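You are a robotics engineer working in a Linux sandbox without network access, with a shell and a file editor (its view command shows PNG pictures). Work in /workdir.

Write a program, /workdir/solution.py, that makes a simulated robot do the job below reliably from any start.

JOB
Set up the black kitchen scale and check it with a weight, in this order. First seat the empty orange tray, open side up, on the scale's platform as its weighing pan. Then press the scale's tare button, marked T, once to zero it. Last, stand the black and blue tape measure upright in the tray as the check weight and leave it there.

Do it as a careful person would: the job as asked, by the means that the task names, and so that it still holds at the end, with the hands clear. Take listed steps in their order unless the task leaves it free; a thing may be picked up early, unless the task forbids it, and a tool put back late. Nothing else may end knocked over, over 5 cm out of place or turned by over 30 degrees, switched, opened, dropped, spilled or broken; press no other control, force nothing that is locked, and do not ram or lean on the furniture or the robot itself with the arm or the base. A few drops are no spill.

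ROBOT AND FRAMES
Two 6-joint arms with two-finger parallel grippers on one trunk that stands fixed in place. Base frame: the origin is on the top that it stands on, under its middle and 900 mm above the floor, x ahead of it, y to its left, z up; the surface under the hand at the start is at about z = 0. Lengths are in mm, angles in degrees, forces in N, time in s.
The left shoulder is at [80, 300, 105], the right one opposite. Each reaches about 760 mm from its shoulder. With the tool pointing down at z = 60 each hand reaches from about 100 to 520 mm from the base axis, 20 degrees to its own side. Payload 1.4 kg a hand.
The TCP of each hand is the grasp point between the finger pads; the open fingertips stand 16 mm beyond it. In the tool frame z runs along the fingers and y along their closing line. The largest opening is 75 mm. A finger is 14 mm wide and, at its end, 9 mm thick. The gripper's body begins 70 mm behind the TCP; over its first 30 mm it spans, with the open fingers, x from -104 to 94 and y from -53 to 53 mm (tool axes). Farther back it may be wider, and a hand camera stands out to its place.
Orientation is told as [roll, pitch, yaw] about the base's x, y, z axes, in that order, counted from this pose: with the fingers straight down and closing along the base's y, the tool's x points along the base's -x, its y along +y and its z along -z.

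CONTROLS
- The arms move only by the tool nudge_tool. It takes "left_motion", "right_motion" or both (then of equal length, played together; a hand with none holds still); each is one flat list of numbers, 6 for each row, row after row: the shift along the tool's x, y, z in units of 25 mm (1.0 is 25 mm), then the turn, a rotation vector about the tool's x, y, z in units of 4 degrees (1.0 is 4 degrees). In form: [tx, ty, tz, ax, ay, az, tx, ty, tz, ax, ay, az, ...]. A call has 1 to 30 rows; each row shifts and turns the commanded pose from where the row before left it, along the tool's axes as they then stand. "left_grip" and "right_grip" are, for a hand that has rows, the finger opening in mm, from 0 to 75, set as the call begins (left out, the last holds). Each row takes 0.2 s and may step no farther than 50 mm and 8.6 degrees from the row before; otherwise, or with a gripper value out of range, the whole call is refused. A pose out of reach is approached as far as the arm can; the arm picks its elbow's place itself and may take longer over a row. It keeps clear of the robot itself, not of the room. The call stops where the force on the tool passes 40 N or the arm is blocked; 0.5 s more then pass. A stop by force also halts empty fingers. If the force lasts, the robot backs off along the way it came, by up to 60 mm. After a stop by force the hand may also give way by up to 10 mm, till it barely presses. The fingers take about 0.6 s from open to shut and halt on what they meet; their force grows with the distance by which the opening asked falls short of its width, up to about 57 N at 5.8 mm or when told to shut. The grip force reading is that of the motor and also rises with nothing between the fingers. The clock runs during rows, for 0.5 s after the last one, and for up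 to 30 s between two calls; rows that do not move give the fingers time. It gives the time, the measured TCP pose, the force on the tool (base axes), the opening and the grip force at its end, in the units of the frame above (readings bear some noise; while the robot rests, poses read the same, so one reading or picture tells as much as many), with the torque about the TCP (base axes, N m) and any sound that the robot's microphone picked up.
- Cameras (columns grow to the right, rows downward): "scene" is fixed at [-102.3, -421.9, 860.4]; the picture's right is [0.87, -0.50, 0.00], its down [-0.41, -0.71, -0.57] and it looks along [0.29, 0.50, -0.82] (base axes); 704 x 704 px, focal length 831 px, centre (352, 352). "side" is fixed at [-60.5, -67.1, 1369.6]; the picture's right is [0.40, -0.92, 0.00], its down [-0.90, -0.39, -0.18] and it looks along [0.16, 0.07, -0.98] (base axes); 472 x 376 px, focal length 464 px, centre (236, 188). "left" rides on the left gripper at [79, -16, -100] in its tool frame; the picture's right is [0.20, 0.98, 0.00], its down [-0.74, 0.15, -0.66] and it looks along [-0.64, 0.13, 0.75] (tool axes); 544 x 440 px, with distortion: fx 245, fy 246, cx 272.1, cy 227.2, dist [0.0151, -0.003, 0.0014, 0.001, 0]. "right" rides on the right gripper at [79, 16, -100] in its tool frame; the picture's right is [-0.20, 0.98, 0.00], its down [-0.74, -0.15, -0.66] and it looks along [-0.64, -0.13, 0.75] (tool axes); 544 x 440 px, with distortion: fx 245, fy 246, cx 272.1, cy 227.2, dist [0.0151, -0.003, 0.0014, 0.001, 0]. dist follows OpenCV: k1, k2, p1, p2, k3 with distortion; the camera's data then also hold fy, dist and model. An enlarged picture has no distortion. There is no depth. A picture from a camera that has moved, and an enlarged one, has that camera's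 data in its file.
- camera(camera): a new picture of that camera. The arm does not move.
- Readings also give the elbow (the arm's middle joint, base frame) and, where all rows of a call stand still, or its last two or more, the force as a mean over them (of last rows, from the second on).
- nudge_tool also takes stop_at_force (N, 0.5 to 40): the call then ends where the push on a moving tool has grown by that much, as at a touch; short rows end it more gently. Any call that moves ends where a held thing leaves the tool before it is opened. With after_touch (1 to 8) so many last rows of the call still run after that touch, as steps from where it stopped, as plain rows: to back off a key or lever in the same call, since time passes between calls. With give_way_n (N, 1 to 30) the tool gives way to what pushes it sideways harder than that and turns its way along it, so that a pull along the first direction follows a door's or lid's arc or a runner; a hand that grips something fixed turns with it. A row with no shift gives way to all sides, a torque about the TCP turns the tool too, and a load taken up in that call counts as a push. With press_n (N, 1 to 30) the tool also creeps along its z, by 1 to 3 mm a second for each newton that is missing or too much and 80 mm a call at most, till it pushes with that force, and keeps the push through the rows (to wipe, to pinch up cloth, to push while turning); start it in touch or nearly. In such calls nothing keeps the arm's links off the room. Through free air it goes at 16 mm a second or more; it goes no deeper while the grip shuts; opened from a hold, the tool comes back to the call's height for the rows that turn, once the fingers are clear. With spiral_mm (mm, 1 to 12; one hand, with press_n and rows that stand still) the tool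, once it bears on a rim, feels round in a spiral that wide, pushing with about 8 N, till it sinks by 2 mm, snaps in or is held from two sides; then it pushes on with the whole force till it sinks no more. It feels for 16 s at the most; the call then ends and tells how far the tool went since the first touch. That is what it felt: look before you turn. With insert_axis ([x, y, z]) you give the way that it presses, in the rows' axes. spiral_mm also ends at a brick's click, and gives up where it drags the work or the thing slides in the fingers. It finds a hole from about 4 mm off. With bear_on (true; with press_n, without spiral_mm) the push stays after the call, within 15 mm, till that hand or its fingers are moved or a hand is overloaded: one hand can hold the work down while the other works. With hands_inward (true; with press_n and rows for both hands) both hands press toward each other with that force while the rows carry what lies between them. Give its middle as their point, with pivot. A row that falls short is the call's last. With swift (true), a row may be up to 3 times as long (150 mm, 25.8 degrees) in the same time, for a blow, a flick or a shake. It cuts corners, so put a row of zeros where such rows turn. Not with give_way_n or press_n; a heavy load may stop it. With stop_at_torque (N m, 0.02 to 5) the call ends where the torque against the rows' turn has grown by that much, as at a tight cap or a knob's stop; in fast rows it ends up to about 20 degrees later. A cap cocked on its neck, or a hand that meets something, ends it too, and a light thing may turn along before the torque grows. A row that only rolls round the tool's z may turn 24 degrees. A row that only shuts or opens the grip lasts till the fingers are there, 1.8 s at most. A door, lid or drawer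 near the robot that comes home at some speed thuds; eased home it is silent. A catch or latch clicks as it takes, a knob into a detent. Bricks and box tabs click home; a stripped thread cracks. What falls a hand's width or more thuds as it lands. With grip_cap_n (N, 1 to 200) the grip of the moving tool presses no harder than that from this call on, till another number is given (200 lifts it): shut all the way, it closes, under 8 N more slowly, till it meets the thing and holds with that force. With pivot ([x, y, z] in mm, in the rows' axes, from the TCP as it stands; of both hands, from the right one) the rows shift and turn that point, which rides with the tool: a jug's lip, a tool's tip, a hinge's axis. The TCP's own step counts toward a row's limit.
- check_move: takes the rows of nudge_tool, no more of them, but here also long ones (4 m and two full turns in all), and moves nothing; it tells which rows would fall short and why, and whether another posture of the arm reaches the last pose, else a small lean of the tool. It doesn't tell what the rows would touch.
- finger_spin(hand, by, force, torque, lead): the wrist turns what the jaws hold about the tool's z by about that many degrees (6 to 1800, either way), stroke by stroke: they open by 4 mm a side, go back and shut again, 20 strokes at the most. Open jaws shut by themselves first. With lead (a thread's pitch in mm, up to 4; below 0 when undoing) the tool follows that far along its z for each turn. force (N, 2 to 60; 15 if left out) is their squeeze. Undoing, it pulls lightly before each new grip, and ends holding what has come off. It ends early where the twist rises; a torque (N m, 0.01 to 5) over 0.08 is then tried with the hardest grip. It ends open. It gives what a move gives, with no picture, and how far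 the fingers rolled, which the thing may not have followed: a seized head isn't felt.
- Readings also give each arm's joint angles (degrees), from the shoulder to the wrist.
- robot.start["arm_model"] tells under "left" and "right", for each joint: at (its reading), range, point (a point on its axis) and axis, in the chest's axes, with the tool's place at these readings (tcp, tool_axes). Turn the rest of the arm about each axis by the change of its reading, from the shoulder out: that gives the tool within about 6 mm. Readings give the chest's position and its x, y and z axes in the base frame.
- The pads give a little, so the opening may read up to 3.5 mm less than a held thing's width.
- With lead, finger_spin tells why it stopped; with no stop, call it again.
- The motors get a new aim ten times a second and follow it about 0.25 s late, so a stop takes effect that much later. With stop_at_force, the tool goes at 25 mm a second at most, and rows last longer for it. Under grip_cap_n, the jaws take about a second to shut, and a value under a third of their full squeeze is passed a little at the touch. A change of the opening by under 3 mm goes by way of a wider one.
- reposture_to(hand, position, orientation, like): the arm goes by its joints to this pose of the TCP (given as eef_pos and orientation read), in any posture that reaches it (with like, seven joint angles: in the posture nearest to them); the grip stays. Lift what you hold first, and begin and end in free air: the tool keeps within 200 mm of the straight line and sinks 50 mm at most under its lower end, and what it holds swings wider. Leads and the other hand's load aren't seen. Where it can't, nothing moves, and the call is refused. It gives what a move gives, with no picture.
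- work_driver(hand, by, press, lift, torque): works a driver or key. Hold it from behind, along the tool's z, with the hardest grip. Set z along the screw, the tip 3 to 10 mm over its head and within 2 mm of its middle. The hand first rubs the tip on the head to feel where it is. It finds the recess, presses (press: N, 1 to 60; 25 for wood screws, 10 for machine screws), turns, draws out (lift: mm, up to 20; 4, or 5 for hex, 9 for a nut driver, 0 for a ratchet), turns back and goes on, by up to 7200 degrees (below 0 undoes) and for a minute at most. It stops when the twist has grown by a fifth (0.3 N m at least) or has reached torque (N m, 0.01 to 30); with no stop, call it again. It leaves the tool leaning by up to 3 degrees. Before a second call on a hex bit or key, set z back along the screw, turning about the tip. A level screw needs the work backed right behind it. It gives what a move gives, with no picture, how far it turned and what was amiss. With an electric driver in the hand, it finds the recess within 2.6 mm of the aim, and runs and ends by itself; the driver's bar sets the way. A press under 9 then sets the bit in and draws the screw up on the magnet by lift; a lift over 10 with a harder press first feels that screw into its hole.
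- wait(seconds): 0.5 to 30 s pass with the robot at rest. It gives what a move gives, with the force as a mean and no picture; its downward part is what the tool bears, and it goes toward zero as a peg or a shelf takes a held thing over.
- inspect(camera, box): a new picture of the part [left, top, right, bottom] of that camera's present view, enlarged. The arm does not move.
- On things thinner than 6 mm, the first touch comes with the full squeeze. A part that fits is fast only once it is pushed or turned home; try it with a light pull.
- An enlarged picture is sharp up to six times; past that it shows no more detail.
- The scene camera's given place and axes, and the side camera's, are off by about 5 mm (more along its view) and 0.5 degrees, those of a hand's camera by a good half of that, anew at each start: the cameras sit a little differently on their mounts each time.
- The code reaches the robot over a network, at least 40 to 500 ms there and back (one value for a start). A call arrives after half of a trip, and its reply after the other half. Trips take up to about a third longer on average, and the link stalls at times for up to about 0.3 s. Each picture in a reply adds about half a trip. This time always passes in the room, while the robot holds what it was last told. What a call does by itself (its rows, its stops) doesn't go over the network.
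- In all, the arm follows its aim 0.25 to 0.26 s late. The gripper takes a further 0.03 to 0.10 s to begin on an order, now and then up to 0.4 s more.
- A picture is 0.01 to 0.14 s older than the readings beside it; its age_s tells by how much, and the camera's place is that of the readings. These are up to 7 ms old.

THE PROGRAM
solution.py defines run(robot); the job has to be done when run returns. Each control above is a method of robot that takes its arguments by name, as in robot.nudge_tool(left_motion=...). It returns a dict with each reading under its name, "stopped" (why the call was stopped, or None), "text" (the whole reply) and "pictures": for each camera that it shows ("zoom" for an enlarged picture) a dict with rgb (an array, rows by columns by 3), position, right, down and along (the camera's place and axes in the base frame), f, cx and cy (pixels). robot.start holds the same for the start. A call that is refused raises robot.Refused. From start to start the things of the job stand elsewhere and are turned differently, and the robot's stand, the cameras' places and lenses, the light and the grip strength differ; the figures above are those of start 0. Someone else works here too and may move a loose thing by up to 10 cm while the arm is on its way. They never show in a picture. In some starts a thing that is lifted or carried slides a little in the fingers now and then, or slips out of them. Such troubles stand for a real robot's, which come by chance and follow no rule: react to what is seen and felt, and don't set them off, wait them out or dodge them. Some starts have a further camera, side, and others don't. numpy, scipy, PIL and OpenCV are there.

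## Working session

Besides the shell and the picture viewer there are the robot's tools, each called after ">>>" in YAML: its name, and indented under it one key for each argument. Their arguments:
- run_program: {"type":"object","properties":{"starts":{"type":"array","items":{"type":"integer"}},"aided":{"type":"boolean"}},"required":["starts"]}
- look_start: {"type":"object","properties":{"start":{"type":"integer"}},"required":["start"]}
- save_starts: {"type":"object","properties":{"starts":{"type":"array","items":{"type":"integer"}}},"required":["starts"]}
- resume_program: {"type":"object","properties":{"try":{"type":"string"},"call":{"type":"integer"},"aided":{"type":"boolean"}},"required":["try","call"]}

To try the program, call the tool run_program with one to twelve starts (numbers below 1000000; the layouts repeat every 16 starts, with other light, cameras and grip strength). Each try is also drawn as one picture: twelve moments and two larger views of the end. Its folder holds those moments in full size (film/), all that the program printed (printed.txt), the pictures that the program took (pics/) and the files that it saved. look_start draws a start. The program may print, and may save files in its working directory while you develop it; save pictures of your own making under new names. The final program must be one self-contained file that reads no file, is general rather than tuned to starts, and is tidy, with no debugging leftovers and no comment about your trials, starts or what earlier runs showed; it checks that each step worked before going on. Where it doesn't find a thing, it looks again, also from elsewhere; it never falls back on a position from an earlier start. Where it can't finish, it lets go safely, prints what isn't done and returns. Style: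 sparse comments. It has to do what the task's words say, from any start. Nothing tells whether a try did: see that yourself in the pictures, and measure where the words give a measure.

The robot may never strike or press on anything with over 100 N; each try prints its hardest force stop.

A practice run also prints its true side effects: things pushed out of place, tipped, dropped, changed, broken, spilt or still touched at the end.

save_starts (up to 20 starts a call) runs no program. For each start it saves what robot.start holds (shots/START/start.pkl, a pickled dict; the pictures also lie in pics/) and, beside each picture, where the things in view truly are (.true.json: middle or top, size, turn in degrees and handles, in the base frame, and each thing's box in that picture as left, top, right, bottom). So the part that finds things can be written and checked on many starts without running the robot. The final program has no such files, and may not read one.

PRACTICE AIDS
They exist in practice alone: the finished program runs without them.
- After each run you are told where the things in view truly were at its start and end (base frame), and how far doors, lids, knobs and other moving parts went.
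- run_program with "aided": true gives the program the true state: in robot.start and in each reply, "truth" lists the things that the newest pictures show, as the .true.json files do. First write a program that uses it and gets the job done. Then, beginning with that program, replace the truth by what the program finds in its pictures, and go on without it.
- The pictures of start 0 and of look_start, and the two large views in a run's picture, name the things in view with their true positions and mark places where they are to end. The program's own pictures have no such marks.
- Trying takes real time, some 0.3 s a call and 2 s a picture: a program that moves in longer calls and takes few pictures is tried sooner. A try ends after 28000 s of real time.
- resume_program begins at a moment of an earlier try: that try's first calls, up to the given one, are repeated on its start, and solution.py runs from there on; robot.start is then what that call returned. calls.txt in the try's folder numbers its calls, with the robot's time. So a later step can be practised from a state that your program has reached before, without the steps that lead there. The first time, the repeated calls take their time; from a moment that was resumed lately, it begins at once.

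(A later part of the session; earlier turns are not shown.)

```bash
cd /workdir/dev; cat p1_geom.py p2_vision.py
```

```text
"""Seat the tray on the kitchen scale, tare it, and stand the tape measure in the tray.

Lengths are in mm and angles in degrees; a pose is a 4x4 matrix in the base frame.
"""
import copy
import itertools
import math
from collections import namedtuple
from contextlib import suppress

import cv2
import numpy as np
from scipy import ndimage
from scipy.linalg import block_diag
from scipy.spatial.distance import cdist
from scipy.spatial.transform import Rotation

# ---------------------------------------------------------------- geometry


def turn(axis, angle):
    i, j = {'x': (1, 2), 'y': (2, 0), 'z': (0, 1)}[axis]
    c, s = math.cos(math.radians(angle)), math.sin(math.radians(angle))
    T = np.eye(4)
    T[i, i], T[i, j], T[j, i], T[j, j] = c, -s, s, c
    return T


def shift(x=0.0, y=0.0, z=0.0):
    T = np.eye(4)
    T[:3, 3] = x, y, z
    return T


def twist(rotvec):
    T = np.eye(4)
    T[:3, :3] = cv2.Rodrigues(np.radians(np.asarray(rotvec, float)))[0]
    return T


def inv(T):
    out = np.eye(4)
    out[:3, :3] = T[:3, :3].T
    out[:3, 3] = -T[:3, :3].T @ T[:3, 3]
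    return out


def carry(T, points):
    return np.asarray(points, float) @ T[:3, :3].T + T[:3, 3]


def place(T):
    return T[:3, 3]


def heading(T):
    return math.degrees(math.atan2(T[1, 0], T[0, 0]))


def lean(T):
    return math.degrees(math.acos(np.clip(T[2, 2], -1, 1)))


def rotvec(A, B):
    return Rotation.from_matrix(A[:3, :3].T @ B[:3, :3]).as_rotvec(degrees=True)


def apart(A, B):
    return np.linalg.norm(place(A) - place(B)), np.linalg.norm(rotvec(A, B))


def blend(A, B, s):
    T = A @ twist(rotvec(A, B) * s)
    T[:3, 3] = place(A) + (place(B) - place(A)) * s
    return T


def block(xs, ys, zs):
    return np.array(list(itertools.product(xs, ys, zs)), float)


def slab(length, width, radius, zs):
    """Corner points of a rounded rectangle at the heights zs."""
    return np.array([(sx * (length / 2 - radius + radius * math.cos(a)), sy * (width / 2 - radius + radius * math.sin(a)), z)
                     for sx in (-1, 1) for sy in (-1, 1) for a in np.linspace(0, math.pi / 2, 6) for z in zs])


def wheel(x, z, radius, ys):
    return np.array([(x + radius * math.cos(a), y, z + radius * math.sin(a))
                     for a in np.arange(0, 2 * math.pi, math.pi / 12) for y in ys])


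def strut(a, b, spacing=14.0):
    return np.linspace(a, b, 2 + int(math.dist(a, b) / spacing))


# ---------------------------------------------------------------- the robot

DOWN = np.diag([-1.0, 1.0, -1.0, 1.0])
SIDES = {'left': 1, 'right': -1}
UPPER_ARM, FOREARM, WRIST = 264.0, (245.0, 0.0, 60.0), 74.0
TOOL = shift(44.0, 0.0, 166.3)
JOINT_LOW = np.array([-148.0, -88.0, 2.0, -88.0, -88.0, -118.0])
JOINT_HIGH = np.array([148.0, 118.0, 175.0, 88.0, 88.0, 118.0])
FINGERTIP = 16.0


def pointing(yaw, tilt):
    """Tool turned by yaw, its fingers swung forward by tilt from straight down."""
    return turn('z', yaw) @ turn('y', -tilt) @ DOWN


def foot(side):
    return np.array([60.0, 300.0 * SIDES[side], 0.0])


def links(side, q):
    """Frames of the shoulder, elbow, wrist pitch joint, wrist centre and tool."""
    shoulder = shift(*foot(side)) @ turn('z', q[0]) @ shift(20, 0, 105) @ turn('y', q[1])
    elbow = shoulder @ shift(z=UPPER_ARM) @ turn('y', q[2] - 90)
    pitch = elbow @ shift(*FOREARM) @ turn('y', q[3] - 90)
    wrist = pitch @ shift(z=-WRIST)
    return shoulder, elbow, pitch, wrist, wrist @ turn('x', q[4]) @ turn('z', q[5]) @ DOWN @ TOOL


def forward(side, q):
    return links(side, q)[-1]


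def inverse(side, T, stretch=508.0):
    """Joint angles for a tool pose, or None if the wrist would be farther out than stretch."""
    x, y, z = place(T @ inv(TOOL)) - foot(side)
    azimuth = math.degrees(math.atan2(y, x))
    R = turn('z', -azimuth) @ T @ DOWN
    pitch = math.atan2(R[0, 2], R[2, 2])
    r, h = math.hypot(x, y) - 20 + WRIST * math.sin(pitch), z - 105 + WRIST * math.cos(pitch)
    d, fore = math.hypot(r, h), math.hypot(*FOREARM)
    if not 60 < d < stretch:
        return None
    lift = math.atan2(r, h) - math.acos((UPPER_ARM ** 2 + d * d - fore ** 2) / (2 * UPPER_ARM * d))
    bend = math.pi + math.atan2(FOREARM[2], FOREARM[0]) - math.acos((UPPER_ARM ** 2 + fore ** 2 - d * d) / (2 * UPPER_ARM * fore))
    rest = lift, bend, pitch + math.pi - lift - bend, -math.asin(np.clip(R[1, 2], -1, 1)), math.atan2(R[1, 0], R[1, 1])
    return np.array([azimuth, *np.degrees(rest)])


# A piece is the convex hull of its points, grown by its radius.
Piece = namedtuple('Piece', 'points radius')


def finger_pieces(gap):
    pieces = []
    for s in (-1, 1):
        inner, tip, root = s * gap / 2, s * (gap / 2 + 6), s * (gap / 2 + 24)
        edges = [((7, tip, 16), (7, root, -62)), ((-7, tip, 16), (-55, root, -52)),
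                 ((7, inner, 16), (7, inner, -62)), ((-7, inner, 16), (-52, inner, -40))]
        pieces.append(Piece(np.vstack([strut(a, b) for a, b in edges]), 0.0))
    return pieces


def palm_pieces(side, gap):
    s = -SIDES[side]
    return [Piece(block((-104, -78, -52), (s * (gap / 2 - 20), s * (gap / 2 + 24)), (-54, -72)), 0.0),
            Piece(block((-96, -72, -48, -24, 2), (-50, -25, 0, 25, 50), (-70, -95)), 0.0),
            Piece(strut((-44, 0, -115), (-44, 0, -180)), 31.0)]


def camera_pieces(side):
    y = -16 * SIDES[side]
    return [Piece(np.array([[82.0, y, -103.0]]), 19.0), Piece(strut((70, y, -108), (0, y, -128)), 8.0)]


def link_pieces(side, q):
    shoulder, elbow, pitch, wrist, _ = links(side, q)
    return [Piece(strut(foot(side) + (0, 0, 30), place(shoulder), 30), 46.0),
            Piece(strut(place(shoulder), place(elbow), 30), 40.0),
            Piece(carry(elbow, strut((0, 0, 0), (40, 0, 55), 30)), 50.0),
            Piece(carry(elbow, strut((40, 0, 60), FOREARM, 30)), 38.0),
            Piece(np.vstack([strut(place(pitch), place(wrist), 30), carry(wrist, strut((30, 0, 0), (70, 0, 0), 30))]), 40.0)]


def moved(T, pieces):
    return [Piece(carry(T, p.points), p.radius) for p in pieces]


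def spheres(pieces):
    return np.vstack([p.points for p in pieces]), np.concatenate([np.full(len(p.points), p.radius) for p in pieces])


# A solid is an upright box with rounded edges; with a wall it is a hollow one.
Solid = namedtuple('Solid', 'length width radius height wall')


def distance(solid, pose, points):
    x, y, z = carry(inv(pose), points).T
    a, b = np.abs(x) - solid.length / 2 + solid.radius, np.abs(y) - solid.width / 2 + solid.radius
    level = np.hypot(np.maximum(a, 0), np.maximum(b, 0)) + np.minimum(np.maximum(a, b), 0) - solid.radius
    if solid.wall:
        level = np.abs(level + solid.wall / 2) - solid.wall / 2
    upright = np.abs(z - solid.height / 2) - solid.height / 2
    return np.hypot(np.maximum(level, 0), np.maximum(upright, 0)) + np.minimum(np.maximum(level, upright), 0)


def post(radius, height):
    return Solid(2 * radius, 2 * radius, radius, height, 0)


MAST_FOOT = [post(51, 40), post(44, 56), post(34, 96)]
MAST_POLE = [Piece(strut((3, 0, 95), (-140, 0, 510), 20), 21.0), Piece(strut((-140, 0, 510), (-150, 0, 620), 20), 24.0)]

# ---------------------------------------------------------------- the things

# A part is convex and of one colour; facing is None for a main body, else the way its face looks.
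Part = namedtuple('Part', 'points colour facing weight')
UPRIGHT = np.eye(4)


class Model(namedtuple('Model', 'name parts solid stances middle radius symmetry grain')):
    __hash__, __eq__ = object.__hash__, object.__eq__


TRAY_FLOOR = 3.0
TRAY = Model('tray', [Part(slab(149.6, 108.4, 11, (1.5, 29.7)), 'orange', None, 1.0)],
             Solid(150, 110, 10, 30, 3), [UPRIGHT], np.array([0, 0, 15.0]), 93.0, 180, 3.0)

PLATFORM = shift(14.5, 0, 18)
BUTTON = shift(-86, -55, 21)
DISPLAY = block((-98.2, -73.8), (-30.2, 30.2), (18,))
UNIT_WIDTH, DIGIT_WIDTH = 17.5, 12.0
SCALE = Model('scale', [Part(slab(220, 170, 20, (12, 18)), 'black', None, 1.0), Part(DISPLAY, 'pale', (0, 0, 1), 0.6)],
              Solid(220, 170, 18, 18, 0), [UPRIGHT], np.array([0, 0, 18.0]), 139.0, 360, 3.0)

TAPE_PROFILE = [(32, 0), (35, 3), (35, 27), (33, 39), (30, 47.5), (25, 55), (18.5, 60), (11, 63.2), (3, 64.6)]
TAPE = Model('tape measure',
             [Part(np.array([(s * x, y, z) for x, z in TAPE_PROFILE for s in (-1, 1) for y in (-15.5, 15.5)]), 'dark', None, 1.0),
              Part(carry(shift(20.5, 0, 59) @ turn('y', 42), slab(18, 16, 6, (0, 4.5))), 'blue', (0.67, 0, 0.74), 0.4),
              Part(wheel(-1, 31, 27, (-15.5, -18.5)), 'blue', (0, -1, 0), 0.3),
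              Part(wheel(-1, 31, 27, (15.5, 18.5)), 'blue', (0, 1, 0), 0.3),
              Part(block((-21, 19), (-18.5,), (18, 43)), None, (0, -1, 0), 0.0),
              Part(block((-12, 10), (18.5, 20), (7, 54)), None, (0, 1, 0), 0.0)],
             Solid(71, 37, 3, 66, 0), [UPRIGHT, shift(0, 32, 17) @ turn('x', 90), shift(0, -32, 17) @ turn('x', -90)],
             np.array([0, 0, 32.0]), 50.0, 360, 1.5)

# Tall things on the bench that the hands have to pass.
GLUE_STICK = Model('glue stick', [Part(slab(25, 25, 12.5, (10, 92)), 'purple', None, 1.0)],
                   post(14, 93), [UPRIGHT], np.array([0, 0, 50.0]), 30.0, 1, 2.0)
JAR = Model('jar', [Part(slab(56, 56, 28, (86, 102)), 'orange', None, 1.0)],
            post(33, 103), [UPRIGHT], np.array([0, 0, 95.0]), 35.0, 1, 2.0)

# The ring round the foot of the robot's mast marks the origin.
RING = Model('ring', [Part(slab(99, 99, 49.5, (0, 40)), 'grey', None, 1.0),
                      Part(np.vstack([slab(74, 74, 4, (42, 56)), slab(52, 52, 4, (96,))]), None, (0, 0, 1), 0.0)],
             MAST_FOOT[0], [UPRIGHT], np.array([0, 0, 20.0]), 50.0, 1, 2.0)


def finger_model(gap):
    """Both fingers in the tool's frame."""
    sections = [block((front, back), (gap / 2, gap / 2 + thick), (z,))
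                for z, front, back, thick in ((14.8, 5.7, -6, 2.5), (-13, 7, -27.7, 6.5), (-40, 7, -47, 17.6))]
    parts = [Part(np.vstack(pair) * (1, s, 1), 'dark', None, 1.0) for s in (-1, 1) for pair in zip(sections, sections[1:])]
    return Model('fingers', parts, None, [UPRIGHT], np.zeros(3), 50.0, 360, 1.5)


def body(model):
    return [Piece(np.vstack([part.points for part in model.parts]), 0.0)]


def outline(model):
    s = model.solid
    corners = block((-s.length / 2, s.length / 2), (-s.width / 2, s.width / 2), (0,))[[0, 1, 3, 2, 0]]
    ring = np.vstack([strut(a, b, 18) for a, b in zip(corners, corners[1:])])
    return [Piece(np.vstack([ring, ring + (0, 0, s.height)]), 0.0)]


def nearest_stance(model, pose):
    return max(model.stances, key=lambda stance: stance[2, :3] @ pose[2, :3])


def lowest(model, pose):
    return carry(pose, body(model)[0].points)[:, 2].min()


# ---------------------------------------------------------------- pictures

BARE_BENCH = block(np.arange(-60, 160, 10), np.arange(-600, 600, 10), (0,))
WOOD_OVER_GRIPPER = np.array([0.145, -0.31, 0.95])


def ramp(x, low, high):
    return np.clip((x - low) / (high - low), 0, 1)


def hull(uv):
    return cv2.convexHull(uv.astype(np.float32), returnPoints=False).ravel()


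def fill(image, uv, value, grow=0.0):
    outline = np.round(np.clip(uv[hull(uv)] - 0.5, -3e4, 3e4) * 8).astype(np.int32)
    cv2.fillConvexPoly(image, outline, value, cv2.LINE_8, 3)
    if grow >= 0.5:
        cv2.polylines(image, [np.vstack([outline, outline[:1]])], False, value, min(int(2 * grow + 1), 500), cv2.LINE_8, 3)


class View:
    """An undistorted picture with its camera, its colour maps and what the robot hides in it."""

    def __init__(self, picture, tone=None):
        self.f, self.centre = picture['f'], np.array([picture['cx'], picture['cy']])
        self.pose = np.eye(4)
        self.pose[:3] = np.stack([picture[k] for k in ('right', 'down', 'along', 'position')], 1)
        self.pose[:3, :3] = Rotation.from_matrix(self.pose[:3, :3]).as_matrix()
        rgb = np.ascontiguousarray(picture['rgb'])
        self.size = np.array(rgb.shape[1::-1])
        self.depth = np.full(rgb.shape[:2], 1e5, np.float32)
        if 'dist' in picture:
            ideal = np.array([[self.f, 0, self.centre[0] - 0.5], [0, self.f, self.centre[1] - 0.5], [0, 0, 1]])
            real = ideal.copy()
            real[1, 1] = picture.get('fy', self.f)
            lens = real, np.asarray(picture['dist'], float), None, ideal
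            self.depth[cv2.undistort(np.full(rgb.shape[:2], 255, np.uint8), *lens) < 255] = 0
            rgb = cv2.undistort(rgb, *lens)
        self.rgb = rgb
        r, g, b = np.moveaxis(np.log(cv2.GaussianBlur(rgb.astype(np.float32), (0, 0), 0.7) + 2), 2, 0)
        logs = np.stack([r - g, b - g, g], 2)
        self.tone = self.wood_tone(logs, 'dist' in picture) if tone is None else tone
        red, blue, light = np.moveaxis(logs - self.tone.astype(np.float32), 2, 0)
        dark = ramp(2.5 * np.minimum(blue, 0.6) - light, 0.65, 1.15) * ramp(red, 0.3, 0.15)
        self.maps = {
            'orange': ramp(red - blue, 0.25, 0.5) * ramp(red, 0.08, 0.2) * ramp(blue, 0.1, 0.0),
            'grey': ramp(blue - red, 0.12, 0.3),
            'dark': dark,
            'black': dark * ramp(blue - red, 0.74, 0.6),
            'blue': ramp(blue - red, 0.5, 0.78) * ramp(red, -0.1, -0.18) * ramp(light, -2.1, -1.7),
            'pale': ramp(light, -0.75, -0.3) * ramp(blue - red, 0.15, 0.3) * ramp(blue, 0.5, 0.4),
            'purple': ramp(blue, 0.6, 0.8) * ramp(red, 0.05, 0.15)}

    def wood_tone(self, logs, on_hand):
        """Log colour of the bench top, against which all colours are judged."""
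        if not on_hand:
            uv = self.project(BARE_BENCH)[0].astype(int)
            pixels = logs[tuple(uv[((uv >= 0) & (uv < self.size)).all(1)].T[::-1])]
            yellow = pixels[:, 0] - pixels[:, 1]
            return np.median(pixels[yellow > np.percentile(yellow, 75) - 0.15], 0)
        tone = np.median(logs[385:435, 200:350].reshape(-1, 3), 0) + WOOD_OVER_GRIPPER
        pixels = logs[::3, ::3].reshape(-1, 3)
        for _ in range(3):
            near = pixels[(np.abs(pixels - tone) < (0.08, 0.11, 0.6)).all(1)]
            if len(near) > 0.04 * len(pixels):
                tone = np.median(near, 0)
        return tone

    def project(self, points, pose=None):
        local = carry(inv(self.pose if pose is None else pose), points)
        depth = np.maximum(local[..., 2], 5.0)
        return self.centre + self.f * local[..., :2] / depth[..., None], depth

    def behind(self, pieces, margin):
        """The same view with these pieces standing in it."""
        view = copy.copy(self)
        view.depth = self.depth.copy()
        for points, radius in pieces:
            uv, depth = self.project(points)
            ahead = depth > radius + 20
            if ahead.any():
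                cover = np.zeros(self.depth.shape, np.uint8)
                fill(cover, uv[ahead], 1, (radius + margin) * self.f / np.median(depth[ahead]))
                view.depth[cover > 0] = np.minimum(view.depth[cover > 0], np.median(depth[ahead]))
        return view

    def box(self, point, radius):
        """The part of the picture round a point, or None if that lies outside."""
        uv, depth = self.project(point)
        reach = radius * self.f / depth
        low, high = np.clip([uv - reach, uv + reach], 0, self.size).astype(int)
        return [*map(int, low), *map(int, high)] if np.all(high - low > max(reach, 16)) else None

    def sample(self, image, uv):
        uv = (uv - 0.5).astype(np.float32)
        return cv2.remap(image, uv[..., 0], uv[..., 1], cv2.INTER_LINEAR)

    def visible(self, uv, depth, colour):
        """Where a colour can be judged: not behind the robot, nor, if it is dark like the robot, in front of it."""
        uv = (uv - 0.5).astype(np.float32)
        free = cv2.remap(self.depth, uv[..., 0], uv[..., 1], cv2.INTER_NEAREST)
        return (free > (1e4 if colour in ('grey', 'dark', 'black') else depth)) & (depth > 5)

    def falls(self, colour, at, normals, depth, search):
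        """Where a colour ends along the normals through some points, how sharply, and whether that can be seen."""
        step = np.maximum(0.5 * self.f / depth, 0.5)
        span = max(int(search * np.median(self.f / depth / step)), 3)
        line = at[:, None] + np.arange(-span - 4, span + 5)[None, :, None] * (step[:, None] * normals)[:, None]
        seen = self.visible(line, depth[:, None] + 10, colour)
        drop = ndimage.correlate1d(self.sample(self.maps[colour], line), np.array([1, 2, 2, 3, 0, -3, -2, -2, -1]) / 8, 1)
        drop = (drop * ndimage.minimum_filter1d(seen, 9, 1))[:, 4:-4]
        offsets = np.arange(-span, span + 1)
        peak = np.argmax(drop * (1 - 0.3 * (offsets / span) ** 2), 1)
        steepest = drop[np.arange(len(at)), peak]
        around = np.clip(drop - 0.6 * steepest[:, None], 0, None) * (np.abs(offsets - offsets[peak][:, None]) <= 3)
        offset = (around * offsets).sum(1) / np.maximum(around.sum(1), 1e-6)
        return at + (offset * step)[:, None] * normals, steepest, seen[:, span:span + 9].all(1) | (steepest > 0.2)

    def overhead(self, corner, cells, grain, height, colours):
        """Each colour's map and visibility, resampled on a level grid whose columns run along x."""
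        x, y = np.meshgrid(*(corner[k] + (np.arange(cells[k]) + 0.5) * grain for k in (0, 1)))
        uv, depth = self.project(np.stack([x, y, np.full_like(x, height)], -1))
        seen = {colour: self.visible(uv, depth - 30, colour).astype(np.float32) for colour in colours}
        return {colour: self.sample(self.maps[colour], uv) * seen[colour] for colour in colours}, seen


def aspect(part, pose, eye):
    """How squarely a part faces the eye, from -1 to 1."""
    toward = carry(inv(pose), eye) - part.points.mean(0)
    return 1.0 if part.facing is None else np.dot(part.facing, toward) / np.linalg.norm(toward)


def front_to_back(model, pose, eye):
    def layer(part):
        return 0 if part.facing is None else np.sign(aspect(part, pose, eye))
    return sorted((p for p in model.parts if p.colour or layer(p) > 0), key=lambda p: (-layer(p), p.colour is not None))


def stencil(model, pose, eye, half):
    """How the thing should look on the level grid through its middle: (colour, sign, weight, mask) terms."""
    middle = carry(pose, model.middle)
    labels = np.zeros((2 * half, 2 * half), np.uint8)
    parts = front_to_back(model, pose, eye)[::-1]
    for index, part in enumerate(parts, 1):
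        rays = carry(pose, part.points) - eye
        flat = eye[:2] + rays[:, :2] * ((middle[2] - eye[2]) / np.minimum(rays[:, 2:], -5))
        fill(labels, (flat - middle[:2]) / model.grain + half, index)
    halo = cv2.dilate(labels, np.ones((9, 9), np.uint8)).astype(bool) & (labels == 0)
    terms = [(model.parts[0].colour, -1, 1.0, halo)]
    for index, part in enumerate(parts, 1):
        mask = labels == index
        if part.colour:
            terms.append((part.colour, 1, part.weight * min(mask.sum() / 60, 1) * ramp(abs(aspect(part, pose, eye)), 0.2, 0.5), mask))
        if part.facing is None and len(colours_of(model)) > 1:
            terms.append((model.parts[1].colour, -1, 0.5, mask))
    return terms


def colours_of(model):
    return {part.colour for part in model.parts if part.colour}


def match(view, model, pose, reach, yaws):
    """Best (score, pose) of the thing, slid by up to reach and turned about the vertical by one of yaws."""
    eye, middle, best = place(view.pose), carry(pose, model.middle), (-1.0, pose)
    slant = min(math.dist(middle, eye) / max(eye[2] - middle[2], 1), 4)
    half, slack = int((model.radius + model.middle[2] * slant) / model.grain) + 5, int(reach / model.grain)
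    maps, seen = view.overhead(middle[:2] - (half + slack) * model.grain, (2 * (half + slack),) * 2, model.grain, middle[2],
                               colours_of(model))
    for yaw in yaws:
        turned = displaced(model, pose, (0, 0, 0, 0, 0, yaw))
        total, weights = 0.0, 0.0
        for colour, sign, weight, mask in stencil(model, turned, eye, half):
            if weight > 0 and mask.any():
                mask = (mask / mask.sum()).astype(np.float32)
                share = cv2.matchTemplate(seen[colour], mask, cv2.TM_CCORR)
                total += sign * weight * (2 * cv2.matchTemplate(maps[colour], mask, cv2.TM_CCORR) - share) / np.maximum(share, 0.4)
                weights += weight
        row, col = np.unravel_index(np.argmax(total), total.shape)
        if total[row, col] / weights > best[0]:
            best = total[row, col] / weights, shift((col - slack) * model.grain, (row - slack) * model.grain) @ turned
    return best


def likely_spots(view, model, count=4):
    """Places on the bench where the colours of the thing gather."""
    grain, corner = 4.0, np.array([-160.0, -880.0])
    maps, seen = view.overhead(corner, (230, 440), grain, model.middle[2], colours_of(model))
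    def mean(colour, width):
        size = (int(width / grain),) * 2
        return cv2.blur(maps[colour], size) / np.maximum(cv2.blur(seen[colour], size), 0.4)
    colour = model.parts[0].colour
    score = mean(colour, model.radius) - 0.6 * mean(colour, 2.6 * model.radius)
    if model is TAPE:
        score = (mean('dark', 70) - 0.6 * mean('dark', 140) - 0.5 * mean('blue', 70)) * ramp(mean('blue', 60), 0.005, 0.03)
    spots = []
    while len(spots) < count and score.max() > 0.06:
        row, col = np.unravel_index(np.argmax(score), score.shape)
        spots.append(corner + (col + 0.5, row + 0.5) * np.array(grain))
        cv2.circle(score, (int(col), int(row)), int((model.radius + 20) / grain), 0, -1)
    return spots


def edges(view, model, pose, camera, search):
    """Points of the thing's outlines, their normals in the picture, the edges found along these, and their clearness."""
    parts, found = front_to_back(model, pose, place(camera)), []
    shapes = [view.project(carry(pose, part.points), camera) for part in parts]
    outlines = [uv[hull(uv)].astype(np.float32) for uv, _ in shapes]
    for index, (part, (uv, depth)) in enumerate(zip(parts, shapes)):
        if part.colour is None:
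            continue
        detail = part.facing is not None and aspect(part, pose, place(camera)) > 0.3
        colour = part.colour if detail else model.parts[0].colour
        covers = outlines[:index] + ([] if detail else outlines[index + 1:])
        ring, pixel = hull(uv), view.f / np.median(depth)
        outline, solid = uv[ring], part.points[ring]
        steps = np.roll(outline, -1, 0) - outline
        lengths = np.linalg.norm(steps, axis=1) + 1e-9
        marks = np.linspace(0, lengths.sum(), int(np.clip(lengths.sum() / pixel / (1.3 * model.grain), 8, 200)), endpoint=False)
        k = np.searchsorted(np.cumsum(lengths), marks, 'right')
        t = (marks - np.cumsum(lengths)[k] + lengths[k]) / lengths[k]
        near, far = depth[ring][k], np.roll(depth[ring], -1)[k]
        points = solid[k] + (t * near / (t * near + (1 - t) * far))[:, None] * (np.roll(solid, -1, 0) - solid)[k]
        at, depth = view.project(carry(pose, points), camera)
        normals = steps[k][:, ::-1] * (1, -1) / lengths[k][:, None]
        normals *= np.sign(((at - outline.mean(0)) * normals).sum(1))[:, None]
        free = np.array([all(cv2.pointPolygonTest(o, tuple(p), True) < -(pixel if detail else 0) for o in covers) for p in at])
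        targets, drop, visible = view.falls(colour, at, normals, depth, search)
        shadow = (colour == 'dark') & (carry(pose, points)[:, 2] < lowest(model, pose) + 2) & (drop < 0.85)
        found.append([a[free & visible & ~shadow] for a in (points, normals, targets, ramp(drop, 0.2, 0.5), np.full(len(at), not detail))])
    return [np.concatenate(a) for a in zip(*found)]


# Support is the share of the visible outlines that edges confirm; length and marks are those of the body and of its details.
Fit = namedtuple('Fit', 'pose camera x cov support length marks surprise')


def fit(view, model, poses, cov, start=(), searches=(14, 9, 5, 3, 2), noise=2.5):
    """Fit outlines to edges. poses(x) gives the poses of the thing and the camera; x has mean zero and covariance cov."""
    x, prior = np.r_[start, np.zeros(len(cov) - len(start))], np.linalg.inv(cov)
    for search in np.repeat(searches, 2):
        points, normals, targets, clear, main = edges(view, model, *poses(x), search)
        if len(points) < 8:
            return Fit(*poses(x), x, cov, 0.0, 0.0, 0.0, 0.0)
        def misses(x):
            pose, camera = poses(x)
            uv, depth = view.project(carry(pose, points), camera)
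            return ((uv - targets) * normals).sum(1) * depth / view.f
        miss = misses(x)
        slopes = np.stack([(misses(x + 0.01 * e) - miss) / 0.01 for e in np.eye(len(x))], 1)
        weight = clear / (1 + (miss / (0.5 * search)) ** 2) / noise ** 2
        hessian = prior + slopes.T @ (weight[:, None] * slopes)
        x = x - np.linalg.solve(hessian, prior @ x + slopes.T @ (weight * miss))
    good = clear * (np.abs(misses(x)) < 2.0)
    lengths = 1.3 * model.grain * good[main].sum(), 1.3 * model.grain * good[~main].sum()
    return Fit(*poses(x), x, np.linalg.inv(hessian), good.mean(), *lengths, x @ prior @ x)


def displaced(model, pose, x):
    """The pose shifted by x[:3] and turned about its middle by x[3:], along the base's axes."""
    middle = carry(pose, model.middle)
    return shift(*(middle + x[:3])) @ twist(x[3:6]) @ shift(*-middle) @ pose


def displacement(model, a, b):
    return np.r_[carry(b, model.middle) - carry(a, model.middle), a[:3, :3] @ rotvec(a, b)]


def fit_fixed(view, model, pose, spread=(20, 20, 0.3, 0.3, 0.3, 20)):
    return fit(view, model, lambda x: (displaced(model, pose, x), view.pose), np.diag(spread) ** 2)


def strength(found):
    return found.support * (found.length + found.marks)


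def convincing(model, found, known=False):
    """Whether a fit shows the thing; where it wasn't expected, its details must show too."""
    return (found.support > (0.5 if known else 0.6) and found.length + found.marks > (1.1 if known else 2.4) * model.radius
            and (known or found.marks >= {SCALE: 80, TAPE: 20}.get(model, 0)))


def read_display(view, scale):
    """The number of digits that the scale shows, or None if they can't be made out."""
    along, up = np.meshgrid(np.arange(27.5, -27.5, -0.2), np.arange(10.8, -10.8, -0.2))
    uv, depth = view.project(carry(scale, DISPLAY.mean(0) + np.stack([up, along, 0 * up], -1)))
    if not view.visible(uv, depth, 'pale').all():
        return None
    green = cv2.GaussianBlur(view.sample(view.rgb[..., 1].astype(np.float32), uv), (0, 0), 1.0)
    ink = 1 - green / np.maximum(cv2.morphologyEx(green, cv2.MORPH_CLOSE, np.ones((23, 23))), 1)
    _, _, boxes, _ = cv2.connectedComponentsWithStats((ink > max(0.45 * np.percentile(ink, 97), 0.12)).astype(np.uint8))
    signs = [(left, left + width) for left, _, width, height, _ in boxes[1:] * 0.2 if height > 6 and width > 2]
    if len(signs) < 2 or abs(np.min(signs) + np.max(signs) - 55) > 8:
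        return None
    return max(1, round((np.ptp(signs) - UNIT_WIDTH) / DIGIT_WIDTH))
```

```bash
cd /workdir/dev; cat p3_motion.py p4_cell.py
```

```text
# ---------------------------------------------------------------- the arms

class Setback(Exception):
    """A step went wrong; the job looks again and goes on from what it finds."""


TUCKED = (-12.0, 95.0, 85.0)
CLUTTER = 42.0
ROOMY = 25.0
GUARD = 7.0
MAST_SOLIDS = [(solid, UPRIGHT) for solid in MAST_FOOT]
OPEN = 75.0
LEAST_GAP = {TRAY: 1.0, TAPE: 20.0}


class Room:
    """What one arm has to keep clear of."""

    def __init__(self, arm, poses, without=None):
        self.side, self.offsets = arm.side, arm.offsets[:6]
        self.solids = MAST_SOLIDS + [(m.solid, pose) for m, pose in poses.items() if m is not without]
        self.balls = spheres(MAST_POLE + arm.other.pieces(arm.other.parking))
        stops = [place(poses[m])[:2] for m in (TAPE, TRAY, SCALE) if m in poses] + [place(p)[:2] for p in arm.cell.vacated.values()]
        self.track = np.vstack([strut(a, b, 30) for a in stops for b in stops]) if stops else np.zeros((1, 2))

    def margin(self, pieces, solids):
        points, radii = spheres(pieces)
        nearest = (cdist(points, self.balls[0]) - self.balls[1]).min(1)
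        for solid, pose in solids:
            nearest = np.minimum(nearest, distance(solid, pose, points))
        return (nearest - radii).min()

    def headroom(self, pieces):
        """Margin over clutter, which is taken to be low near the things of the job and taller away from them."""
        points, radii = spheres(pieces)
        away = cdist(points[:, :2], self.track).min(1) + radii / 2
        return (points[:, 2] - radii - CLUTTER - np.clip(1.3 * (away - 120), 0, 100)).min()

    def clearance(self, q, gap, working=False, load=()):
        """Least margin round the arm; working fingers may go down among the clutter."""
        tool, arm = forward(self.side, q), link_pieces(self.side, q)
        tips, back = finger_pieces(gap), palm_pieces(self.side, gap) + camera_pieces(self.side)
        fingers, body = moved(tool, tips + list(load)), moved(tool, back)
        (hand, thick), (own, wide) = spheres(fingers + body), spheres(arm[:2])
        if hand[:, 2].min() < 3:
            return -math.inf
        # The robot stops the hand short of the mast by its own readings; that is a hindrance, but no collision.
        guarded = 3 * np.logaddexp(0, (self.margin(moved(forward(self.side, q - self.offsets), tips + back), MAST_SOLIDS) - GUARD) / 3)
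        return min(self.margin(fingers + body + arm[1:], self.solids), self.headroom(body if working else body + fingers) + 10,
                   (cdist(hand, own) - wide - thick[:, None]).min(), guarded)


class Arm:
    """One arm. Its readings are off by joint offsets, which are learnt from what its camera sees."""

    def __init__(self, cell, side):
        self.cell, self.side = cell, side
        self.offsets = np.zeros(9)
        self.cov = np.diag([1.0, 1, 1, 2, 3, 3, 2.5, 2.5, 2.5]) ** 2
        self.learnt_at = self.joints_read
        self.held, self.hold = None, None
        self.parking = self.tucked(55.0 * SIDES[side])
        self.mounted(cell.readings['pictures'][side])

    @property
    def other(self):
        return next(arm for arm in self.cell.arms if arm is not self)

    def reading(self, name):
        return self.cell.readings[f'{self.side}_{name}']

    @property
    def gap(self):
        return self.reading('finger_gap')

    @property
    def joints_read(self):
        a, s = self.reading('joint angles'), SIDES[self.side]
        return np.array([-s * a[0], a[1], a[3], a[4], s * (a[5] - 90), s * a[6]])

    @property
    def joints(self):
        return self.joints_read + self.offsets[:6]

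    @property
    def pose(self):
        return forward(self.side, self.joints)

    @property
    def load(self):
        return self.pose @ inv(self.hold)

    def pieces(self, q):
        hand = finger_pieces(self.gap) + palm_pieces(self.side, self.gap) + camera_pieces(self.side)
        return moved(forward(self.side, q), hand) + link_pieces(self.side, q)

    def slack(self, q):
        """How near any joint comes to its limit."""
        return min((q - self.offsets[:6] - JOINT_LOW).min(), (JOINT_HIGH + self.offsets[:6] - q).min())

    def solve(self, T, spare=0.0):
        """Joint angles for a pose, or None if any comes within spare of its limit."""
        q = inverse(self.side, T, 511 - 2.5 * spare)
        return q if q is not None and self.slack(q) > spare else None

    def swing(self, stops):
        """A path that runs evenly through the joints from stop to stop."""
        path = []
        for a, b in zip(stops, stops[1:]):
            poses = [forward(self.side, q) for q in np.linspace(a, b, 7)]
            steps = 6 * max(max(d / 40, t / 7.5) for d, t in map(apart, poses, poses[1:]))
            path += list(np.linspace(a, b, 2 + int(steps))[1:])
        return path

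    def glide(self, start, end, step, via=(), spare=0.0):
        """A path along straight lines that turns the tool the way round that its wrist allows, or None."""
        a, b = inverse(self.side, start, 516), self.solve(end, spare)
        if a is None or b is None:
            return None
        yaw = (b - a)[[0, 5]].sum()
        rest = turn('z', -yaw) @ end
        corners = np.array([place(start), *via, place(end)])
        along = np.r_[0, np.cumsum(np.linalg.norm(np.diff(corners, axis=0), axis=1) + 1e-6)]
        path = []
        for s in np.linspace(0, 1, 2 + int(max(along[-1] / step, max(abs(yaw), apart(start, end)[1]) * 4 / step)))[1:]:
            T = turn('z', s * yaw) @ blend(start, rest, s)
            T[:3, 3] = [np.interp(s * along[-1], along, c) for c in corners.T]
            path.append(self.solve(T, min(spare - 1, 2)))
        return None if any(q is None for q in path) else path

    def rows(self, path):
        if path is None:
            raise Setback(f'the {self.side} hand cannot get there')
        poses = [forward(self.side, q) for q in [self.joints_read] + [q - self.offsets[:6] for q in path]]
        rows = []
        for a, b in zip(poses, poses[1:]):
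            d, t = apart(a, b)
            stops = [blend(a, b, s) for s in np.linspace(0, 1, 2 + int(max(d / 48, t / 8.3)))]
            rows += [np.r_[place(inv(p) @ n) / 25, rotvec(p, n) / 4] for p, n in zip(stops, stops[1:])]
        return rows

    def nudge(self, rows, gap=None, **options):
        if gap is not None:
            options[f'{self.side}_grip'] = float(gap)
        stopped = self.cell.call('nudge_tool', **{f'{self.side}_motion': [float(v) for v in np.ravel(rows)]}, **options)['stopped']
        if self.held and self.gap < LEAST_GAP[self.held]:
            raise Setback(f'the {self.held.name} slipped out of the fingers')
        return stopped

    def follow(self, path, gap=None, chunk=12, **options):
        if path is None:
            raise Setback(f'the {self.side} hand cannot get there')
        for part in np.array_split(np.array(path), math.ceil(len(path) / chunk)):
            stopped = self.nudge(self.rows(part)[:30], gap, **options)
            gap = None
            if stopped:
                raise Setback(f'the {self.side} arm was stopped: {stopped}')
        if apart(self.pose, forward(self.side, path[-1]))[0] > 30:
            raise Setback(f'the {self.side} hand fell short')

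    def go(self, T, step=20.0, gap=None, **options):
        self.follow(self.glide(self.pose, T, step), gap, **options)

    def settle(self, T, within=2.0):
        for _ in range(2):
            if max(apart(self.pose, T)) > within:
                self.go(T, 10)

    def upward(self, height):
        """The row that moves the tool straight up."""
        return np.r_[self.pose[2, :3] * height / 25, 0, 0, 0]

    def lower(self, T):
        """Go down in short steps to a pose, or until something bears the tool."""
        free = self.reading('contact_force')[2]
        for _ in range(20):
            height, force = place(self.pose)[2] - place(T)[2], self.reading('contact_force')[2]
            if height < 1.5 or force > max(free + 3, 0.5):
                break
            free = min(free, force)
            self.nudge(self.rows(self.glide(self.pose, shift(z=max(height - 5, 0)) @ T, 10))[:27] + [np.zeros(6)] * 3)

    def withdraw(self):
        """Back off along the fingers, leaning the hand if the wrist needs it."""
        ends = (self.pose @ shift(z=-back) @ turn('y', -tilt) for back in (50, 35, 20) for tilt in (0, 6, 12))
        self.follow(next(filter(None, (self.glide(self.pose, end, 12) for end in ends)), None))

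    def grip(self, gap):
        self.nudge(np.zeros((4, 6)), gap)

    @staticmethod
    def tucked(azimuth, roll=0.0):
        return np.array([azimuth, *TUCKED, 0.0, roll])

    def way_out(self, room, q, gap):
        """Small steps of the joints from q toward more room."""
        steps, trail = np.array([(*s, 0, 0) for s in itertools.product((-2, 0, 2), (-2, 0, 2), (-3, 0, 3), (-3, 0, 3))]), [q]
        while room.clearance(trail[-1], gap) < ROOMY and len(trail) < 12:
            trail.append(max(trail[-1] + steps, key=lambda p: room.clearance(p, gap) + 5 * min(self.slack(p) - 2, 0)))
        return trail

    def travel(self, goal, gap=None):
        """Move the empty hand to the joint angles goal by the shortest of a few ways that leaves enough room."""
        if goal is None:
            raise Setback(f'the {self.side} hand cannot get there')
        if goal is not self.parking:
            self.other.park()
        room, wide = Room(self, self.cell.poses), max(self.gap, gap or 0)
        out, back = self.way_out(room, self.joints, wide), self.way_out(room, goal, wide)[::-1]
        a, b = out[-1], back[0]
        middle = (a + b) / 2
        ends, high = (self.tucked(a[0], a[5]), self.tucked(b[0], b[5])), self.tucked(middle[0], middle[5])
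        ways = [[], [(middle + high) / 2], [high], [(a + ends[0]) / 2, (b + ends[1]) / 2], ends,
                [ends[0], self.tucked(a[0]), self.tucked(b[0]), ends[1]]]
        paths = [self.swing([a, *way, b]) for way in ways]
        enough = min(ROOMY + 10, room.clearance(a, wide) - 2, room.clearance(b, wide) - 2)
        margins = [min(enough, *(room.clearance(q, wide) for q in path)) for path in paths]
        if max(margins) < min(enough, 5):
            raise Setback(f'no free way for the {self.side} arm')
        self.follow(out[1:] + paths[int(np.argmax(margins))] + back[1:], gap)

    def park(self):
        """Get out of the way; tells whether that took a move."""
        away = np.abs(self.joints - self.parking).max() > 12
        if away:
            self.travel(self.parking)
        return away

    def mounted(self, picture, tone=None):
        """A view with the camera's place on the tool, whose error is learnt from where it shows the open fingers."""
        view, (roll, pitch, yaw) = View(picture, tone), self.reading('orientation')
        view.mount = inv(shift(*self.reading('eef_pos')) @ turn('z', yaw) @ turn('y', pitch) @ turn('x', roll) @ DOWN) @ view.pose
        def poses(x):
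            return UPRIGHT, shift(*self.offsets[6:] + x[6:9]) @ view.mount @ twist(x[9:])
        if tone is None and self.gap > OPEN - 10 and self.cov[6:, 6:].trace() > 0.6:
            found = fit(view, finger_model(self.gap), poses, block_diag(self.cov, 0.1 * np.eye(3)), searches=(7, 5, 3, 2), noise=0.8)
            note('mount', self.side, found.x[6:], found.length, found.support, found.cov[6:9, 6:9].trace())
            if found.length > 170:
                self.offsets, self.cov = self.offsets + found.x[:9], found.cov[:9, :9]
        return view

    def view(self, box=None, tone=None):
        """A picture of the hand's camera, placed where the camera is believed to be."""
        if box is None:
            picture = self.cell.call('camera', camera=self.side)['pictures'][self.side]
        else:
            picture = self.cell.call('inspect', camera=self.side, box=box)['pictures']['zoom']
        view = self.mounted(picture, tone)
        view.pose = self.camera(view, self.offsets)
        own = self.pieces(self.joints)
        return view.behind(own[:4], 4).behind(own[7:9] + self.other.pieces(self.other.joints) + MAST_POLE, 8)

    def camera(self, view, offsets):
        return forward(self.side, self.joints_read + offsets[:6]) @ shift(*offsets[6:]) @ view.mount

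    def measure(self, view, model, pose, spread, start):
        """Fit a thing that is expected at pose, together with the arm's offsets and their scatter."""
        def poses(x):
            return displaced(model, pose, x), self.camera(view, self.offsets + x[6:15]) @ shift(*x[15:18]) @ twist(x[18:])
        travel = np.abs(self.joints_read - self.learnt_at)
        drift = np.r_[0.15 + 0.015 * travel + 0.006 * travel.max(), 0, 0, 0]
        cov = block_diag(np.diag(spread) ** 2, self.cov + np.diag(drift) ** 2, np.diag([1.2] * 3 + [0.5] * 3) ** 2)
        return fit(view, model, poses, cov, displacement(model, pose, start))

    def learn(self, view, found):
        self.offsets, self.cov, self.learnt_at = self.offsets + found.x[6:15], found.cov[6:15, 6:15], self.joints_read
        view.pose = self.camera(view, self.offsets)

# ---------------------------------------------------------------- finding the things

NEIGHBOURS = (JAR, GLUE_STICK)

# Scatter of a believed pose, along and about the base's axes.
EXACT = 0.5, 0.5, 0.5, 0.3, 0.3, 0.3
CLOSE = 2.5, 2.5, 0.5, 0.4, 0.4, 2
ROUGH = 3.5, 3.5, 0.5, 0.4, 0.4, 1.5
UNKNOWN = 25, 25, 0.5, 0.4, 0.4, 15
ASKEW = 25, 25, 10, 10, 10, 15


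class Cell:
    """The robot with its cameras, and what it knows of the bench."""

    def __init__(self, robot):
        self.robot, self.readings = robot, robot.start
        self.arms = [Arm(self, side) for side in SIDES]
        self.cameras = [name for name in ('scene', 'side') if name in robot.start['pictures']]
        self.aims, self.poses, self.spreads, self.vacated = {}, {}, {}, {}
        self.failed_grips = []
        self.pressed, self.clicked, self.tared = False, False, False

    def call(self, control, **arguments):
        try:
            reply = getattr(self.robot, control)(**arguments)
        except self.robot.Refused as refusal:
            raise Setback(f'{control} was refused: {refusal}') from None
        if 'time_s' in reply:
            self.readings = reply
        return reply

    def fixed_view(self, camera, box=None, tone=None):
        """A picture of a fixed camera, whose place is corrected by where it shows the mast."""
        if box is None:
            picture = self.call('camera', camera=camera)['pictures'][camera]
        else:
            picture = self.call('inspect', camera=camera, box=box)['pictures']['zoom']
        view, robot = View(picture, tone), MAST_POLE + [p for arm in self.arms for p in arm.pieces(arm.joints)]
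        if box is None and camera not in self.aims:
            clear = view.behind(robot, 4)
            ring = fit_fixed(clear, RING, match(clear, RING, UPRIGHT, 26, [0])[1])
            note('ring', camera, RING, 0, ring, clear)
            if convincing(RING, ring):
                self.aims[camera] = shift(*-place(ring.pose))
        view.pose = self.aims.get(camera, UPRIGHT) @ view.pose
        return view.behind(robot, 4)

    def among_others(self, view, model):
        others = {SCALE: (TRAY, TAPE, JAR, RING), TRAY: (TAPE, JAR, RING), TAPE: (JAR, RING), RING: (TAPE,)}.get(model, ())
        poses = {RING: UPRIGHT, **self.poses, **{arm.held: arm.load for arm in self.arms if arm.held}}
        return view.behind([p for m in others if m in poses for p in moved(poses[m], body(m))], 3)

    def covers(self, base, spot, margin=0.0):
        if base not in self.poses:
            return False
        x, y, _ = carry(inv(self.poses[base]), (spot[0], spot[1], 0))
        return abs(x) < base.solid.length / 2 + margin and abs(y) < base.solid.width / 2 + margin

    def resting(self, model, spot, stance):
        """The thing in that stance on whatever lies under the spot."""
        bases = {TRAY: {SCALE: SCALE.solid.height}, TAPE: {SCALE: SCALE.solid.height, TRAY: TRAY_FLOOR}}.get(model, {})
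        return shift(spot[0], spot[1], sum(top for base, top in bases.items() if self.covers(base, spot))) @ stance

    def levelled(self, model, pose):
        stance = nearest_stance(model, pose)
        flat = pose @ inv(stance)
        return self.resting(model, place(flat), turn('z', heading(flat)) @ stance)

    def candidates(self, view, model, spots, reach):
        found = [match(view, model, self.resting(model, spot, stance), reach, range(0, model.symmetry, 12))
                 for spot in spots for stance in model.stances]
        return [self.levelled(model, pose) for score, pose in sorted(found, key=lambda f: -f[0])[:3] if score > 0.25]

    def spot(self, camera, view, model):
        """Look for a thing in a fixed camera's picture, and make sure of it in an enlarged one."""
        for pose in self.candidates(self.among_others(view, model), model, likely_spots(view, model), 45):
            box = view.box(carry(pose, model.middle), model.radius + 45)
            if box:
                close = self.among_others(self.fixed_view(camera, box, view.tone), model)
                score, pose = match(close, model, pose, 15, range(0, model.symmetry, 6))
                found = fit_fixed(close, model, pose)
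                note('fixed', camera, model, score, found, close)
                if score > 0.55 and convincing(model, found):
                    self.poses[model], self.spreads[model] = found.pose, ROUGH
                    return True
        return False

    def survey(self, models):
        """Find things with the fixed cameras; gives those that they don't show."""
        missing = list(models)
        for camera in self.cameras:
            if missing:
                view = self.fixed_view(camera)
                missing = [model for model in missing if not self.spot(camera, view, model)]
        return missing

    def accept(self, arm, view, model, found, flat):
        if flat and model not in NEIGHBOURS:
            arm.learn(view, found)
        self.poses[model], self.spreads[model] = found.pose, CLOSE

    def track(self, arm, view, model):
        """Measure a thing in a hand's picture near where it was last seen."""
        close, known = self.among_others(view, model), self.levelled(model, self.poses[model])
        start = match(close, model, known, 60, range(-12, 13, 4) if model.symmetry > 1 else [0])[1]
        found = max((arm.measure(close, model, known, self.spreads[model], s) for s in (known, start)), key=strength)
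        if found.surprise > 25:
            found = arm.measure(close, model, self.levelled(model, found.pose), UNKNOWN, found.pose)
        note('hand', arm.side, model, found.surprise, found, close)
        if convincing(model, found, apart(found.pose, known)[0] < 25) and found.surprise < 25:
            self.accept(arm, view, model, found, True)
            return True
        return False

    def search(self, arm, view, model, spots, reach):
        """Look for a thing in a hand's picture in any stance, also resting askew on something."""
        close = self.among_others(view, model)
        starts = self.candidates(close, model, spots, reach)
        for spread in (UNKNOWN, ASKEW) if model in (TRAY, TAPE) else (UNKNOWN,):
            fits = [arm.measure(close, model, start, spread, start) for start in starts]
            for found in sorted(fits, key=lambda f: -strength(f)):
                note('search', arm.side, model, found.surprise, found, close)
                if convincing(model, found) and found.surprise < 25:
                    self.accept(arm, view, model, found, spread is UNKNOWN)
                    return True
        return False

    def take_bearing(self, arm, view):
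        """Learn the arm's offsets from the mast's ring."""
        close = self.among_others(view, RING)
        found = max((arm.measure(close, RING, UPRIGHT, EXACT, s) for s in (UPRIGHT, match(close, RING, UPRIGHT, 30, [0])[1])), key=strength)
        note('bearing', arm.side, RING, found.surprise, found, close)
        if convincing(RING, found) and found.surprise < 25:
            arm.learn(view, found)

    def look(self, arm, *models):
        view = arm.view()
        if math.hypot(*place(arm.pose)) < 260:
            self.take_bearing(arm, view)
        for model in models:
            if not self.track(arm, view, model) and not self.search(arm, view, model, [place(self.poses[model])], 120):
                del self.poses[model]
                raise Setback(f'the {model.name} is not where it was')
        for neighbour in NEIGHBOURS:
            if neighbour not in self.poses:
                self.search(arm, view, neighbour, likely_spots(view, neighbour, 2), 45)
            elif math.dist(place(self.poses[neighbour]), place(arm.pose)) < 260:
                self.track(arm, view, neighbour)
        return view

    def find(self, *models):
        """Locate whatever is not known: from the fixed cameras, then with the arms out of the way, then from the hands."""
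        missing = self.survey(m for m in models if m not in self.poses)
        if missing and any([arm.park() for arm in self.arms]):
            missing = self.survey(missing)
        for azimuth, arm in itertools.product((-10, -60, -95, 55, 110), self.arms):
            if missing:
                arm.travel(arm.tucked(azimuth * SIDES[arm.side]), OPEN)
                view = arm.view()
                missing = self.survey(m for m in missing if not self.search(arm, view, m, likely_spots(view, m), 45))
        if missing:
            raise Setback(f'the {missing[0].name} was not found')
```

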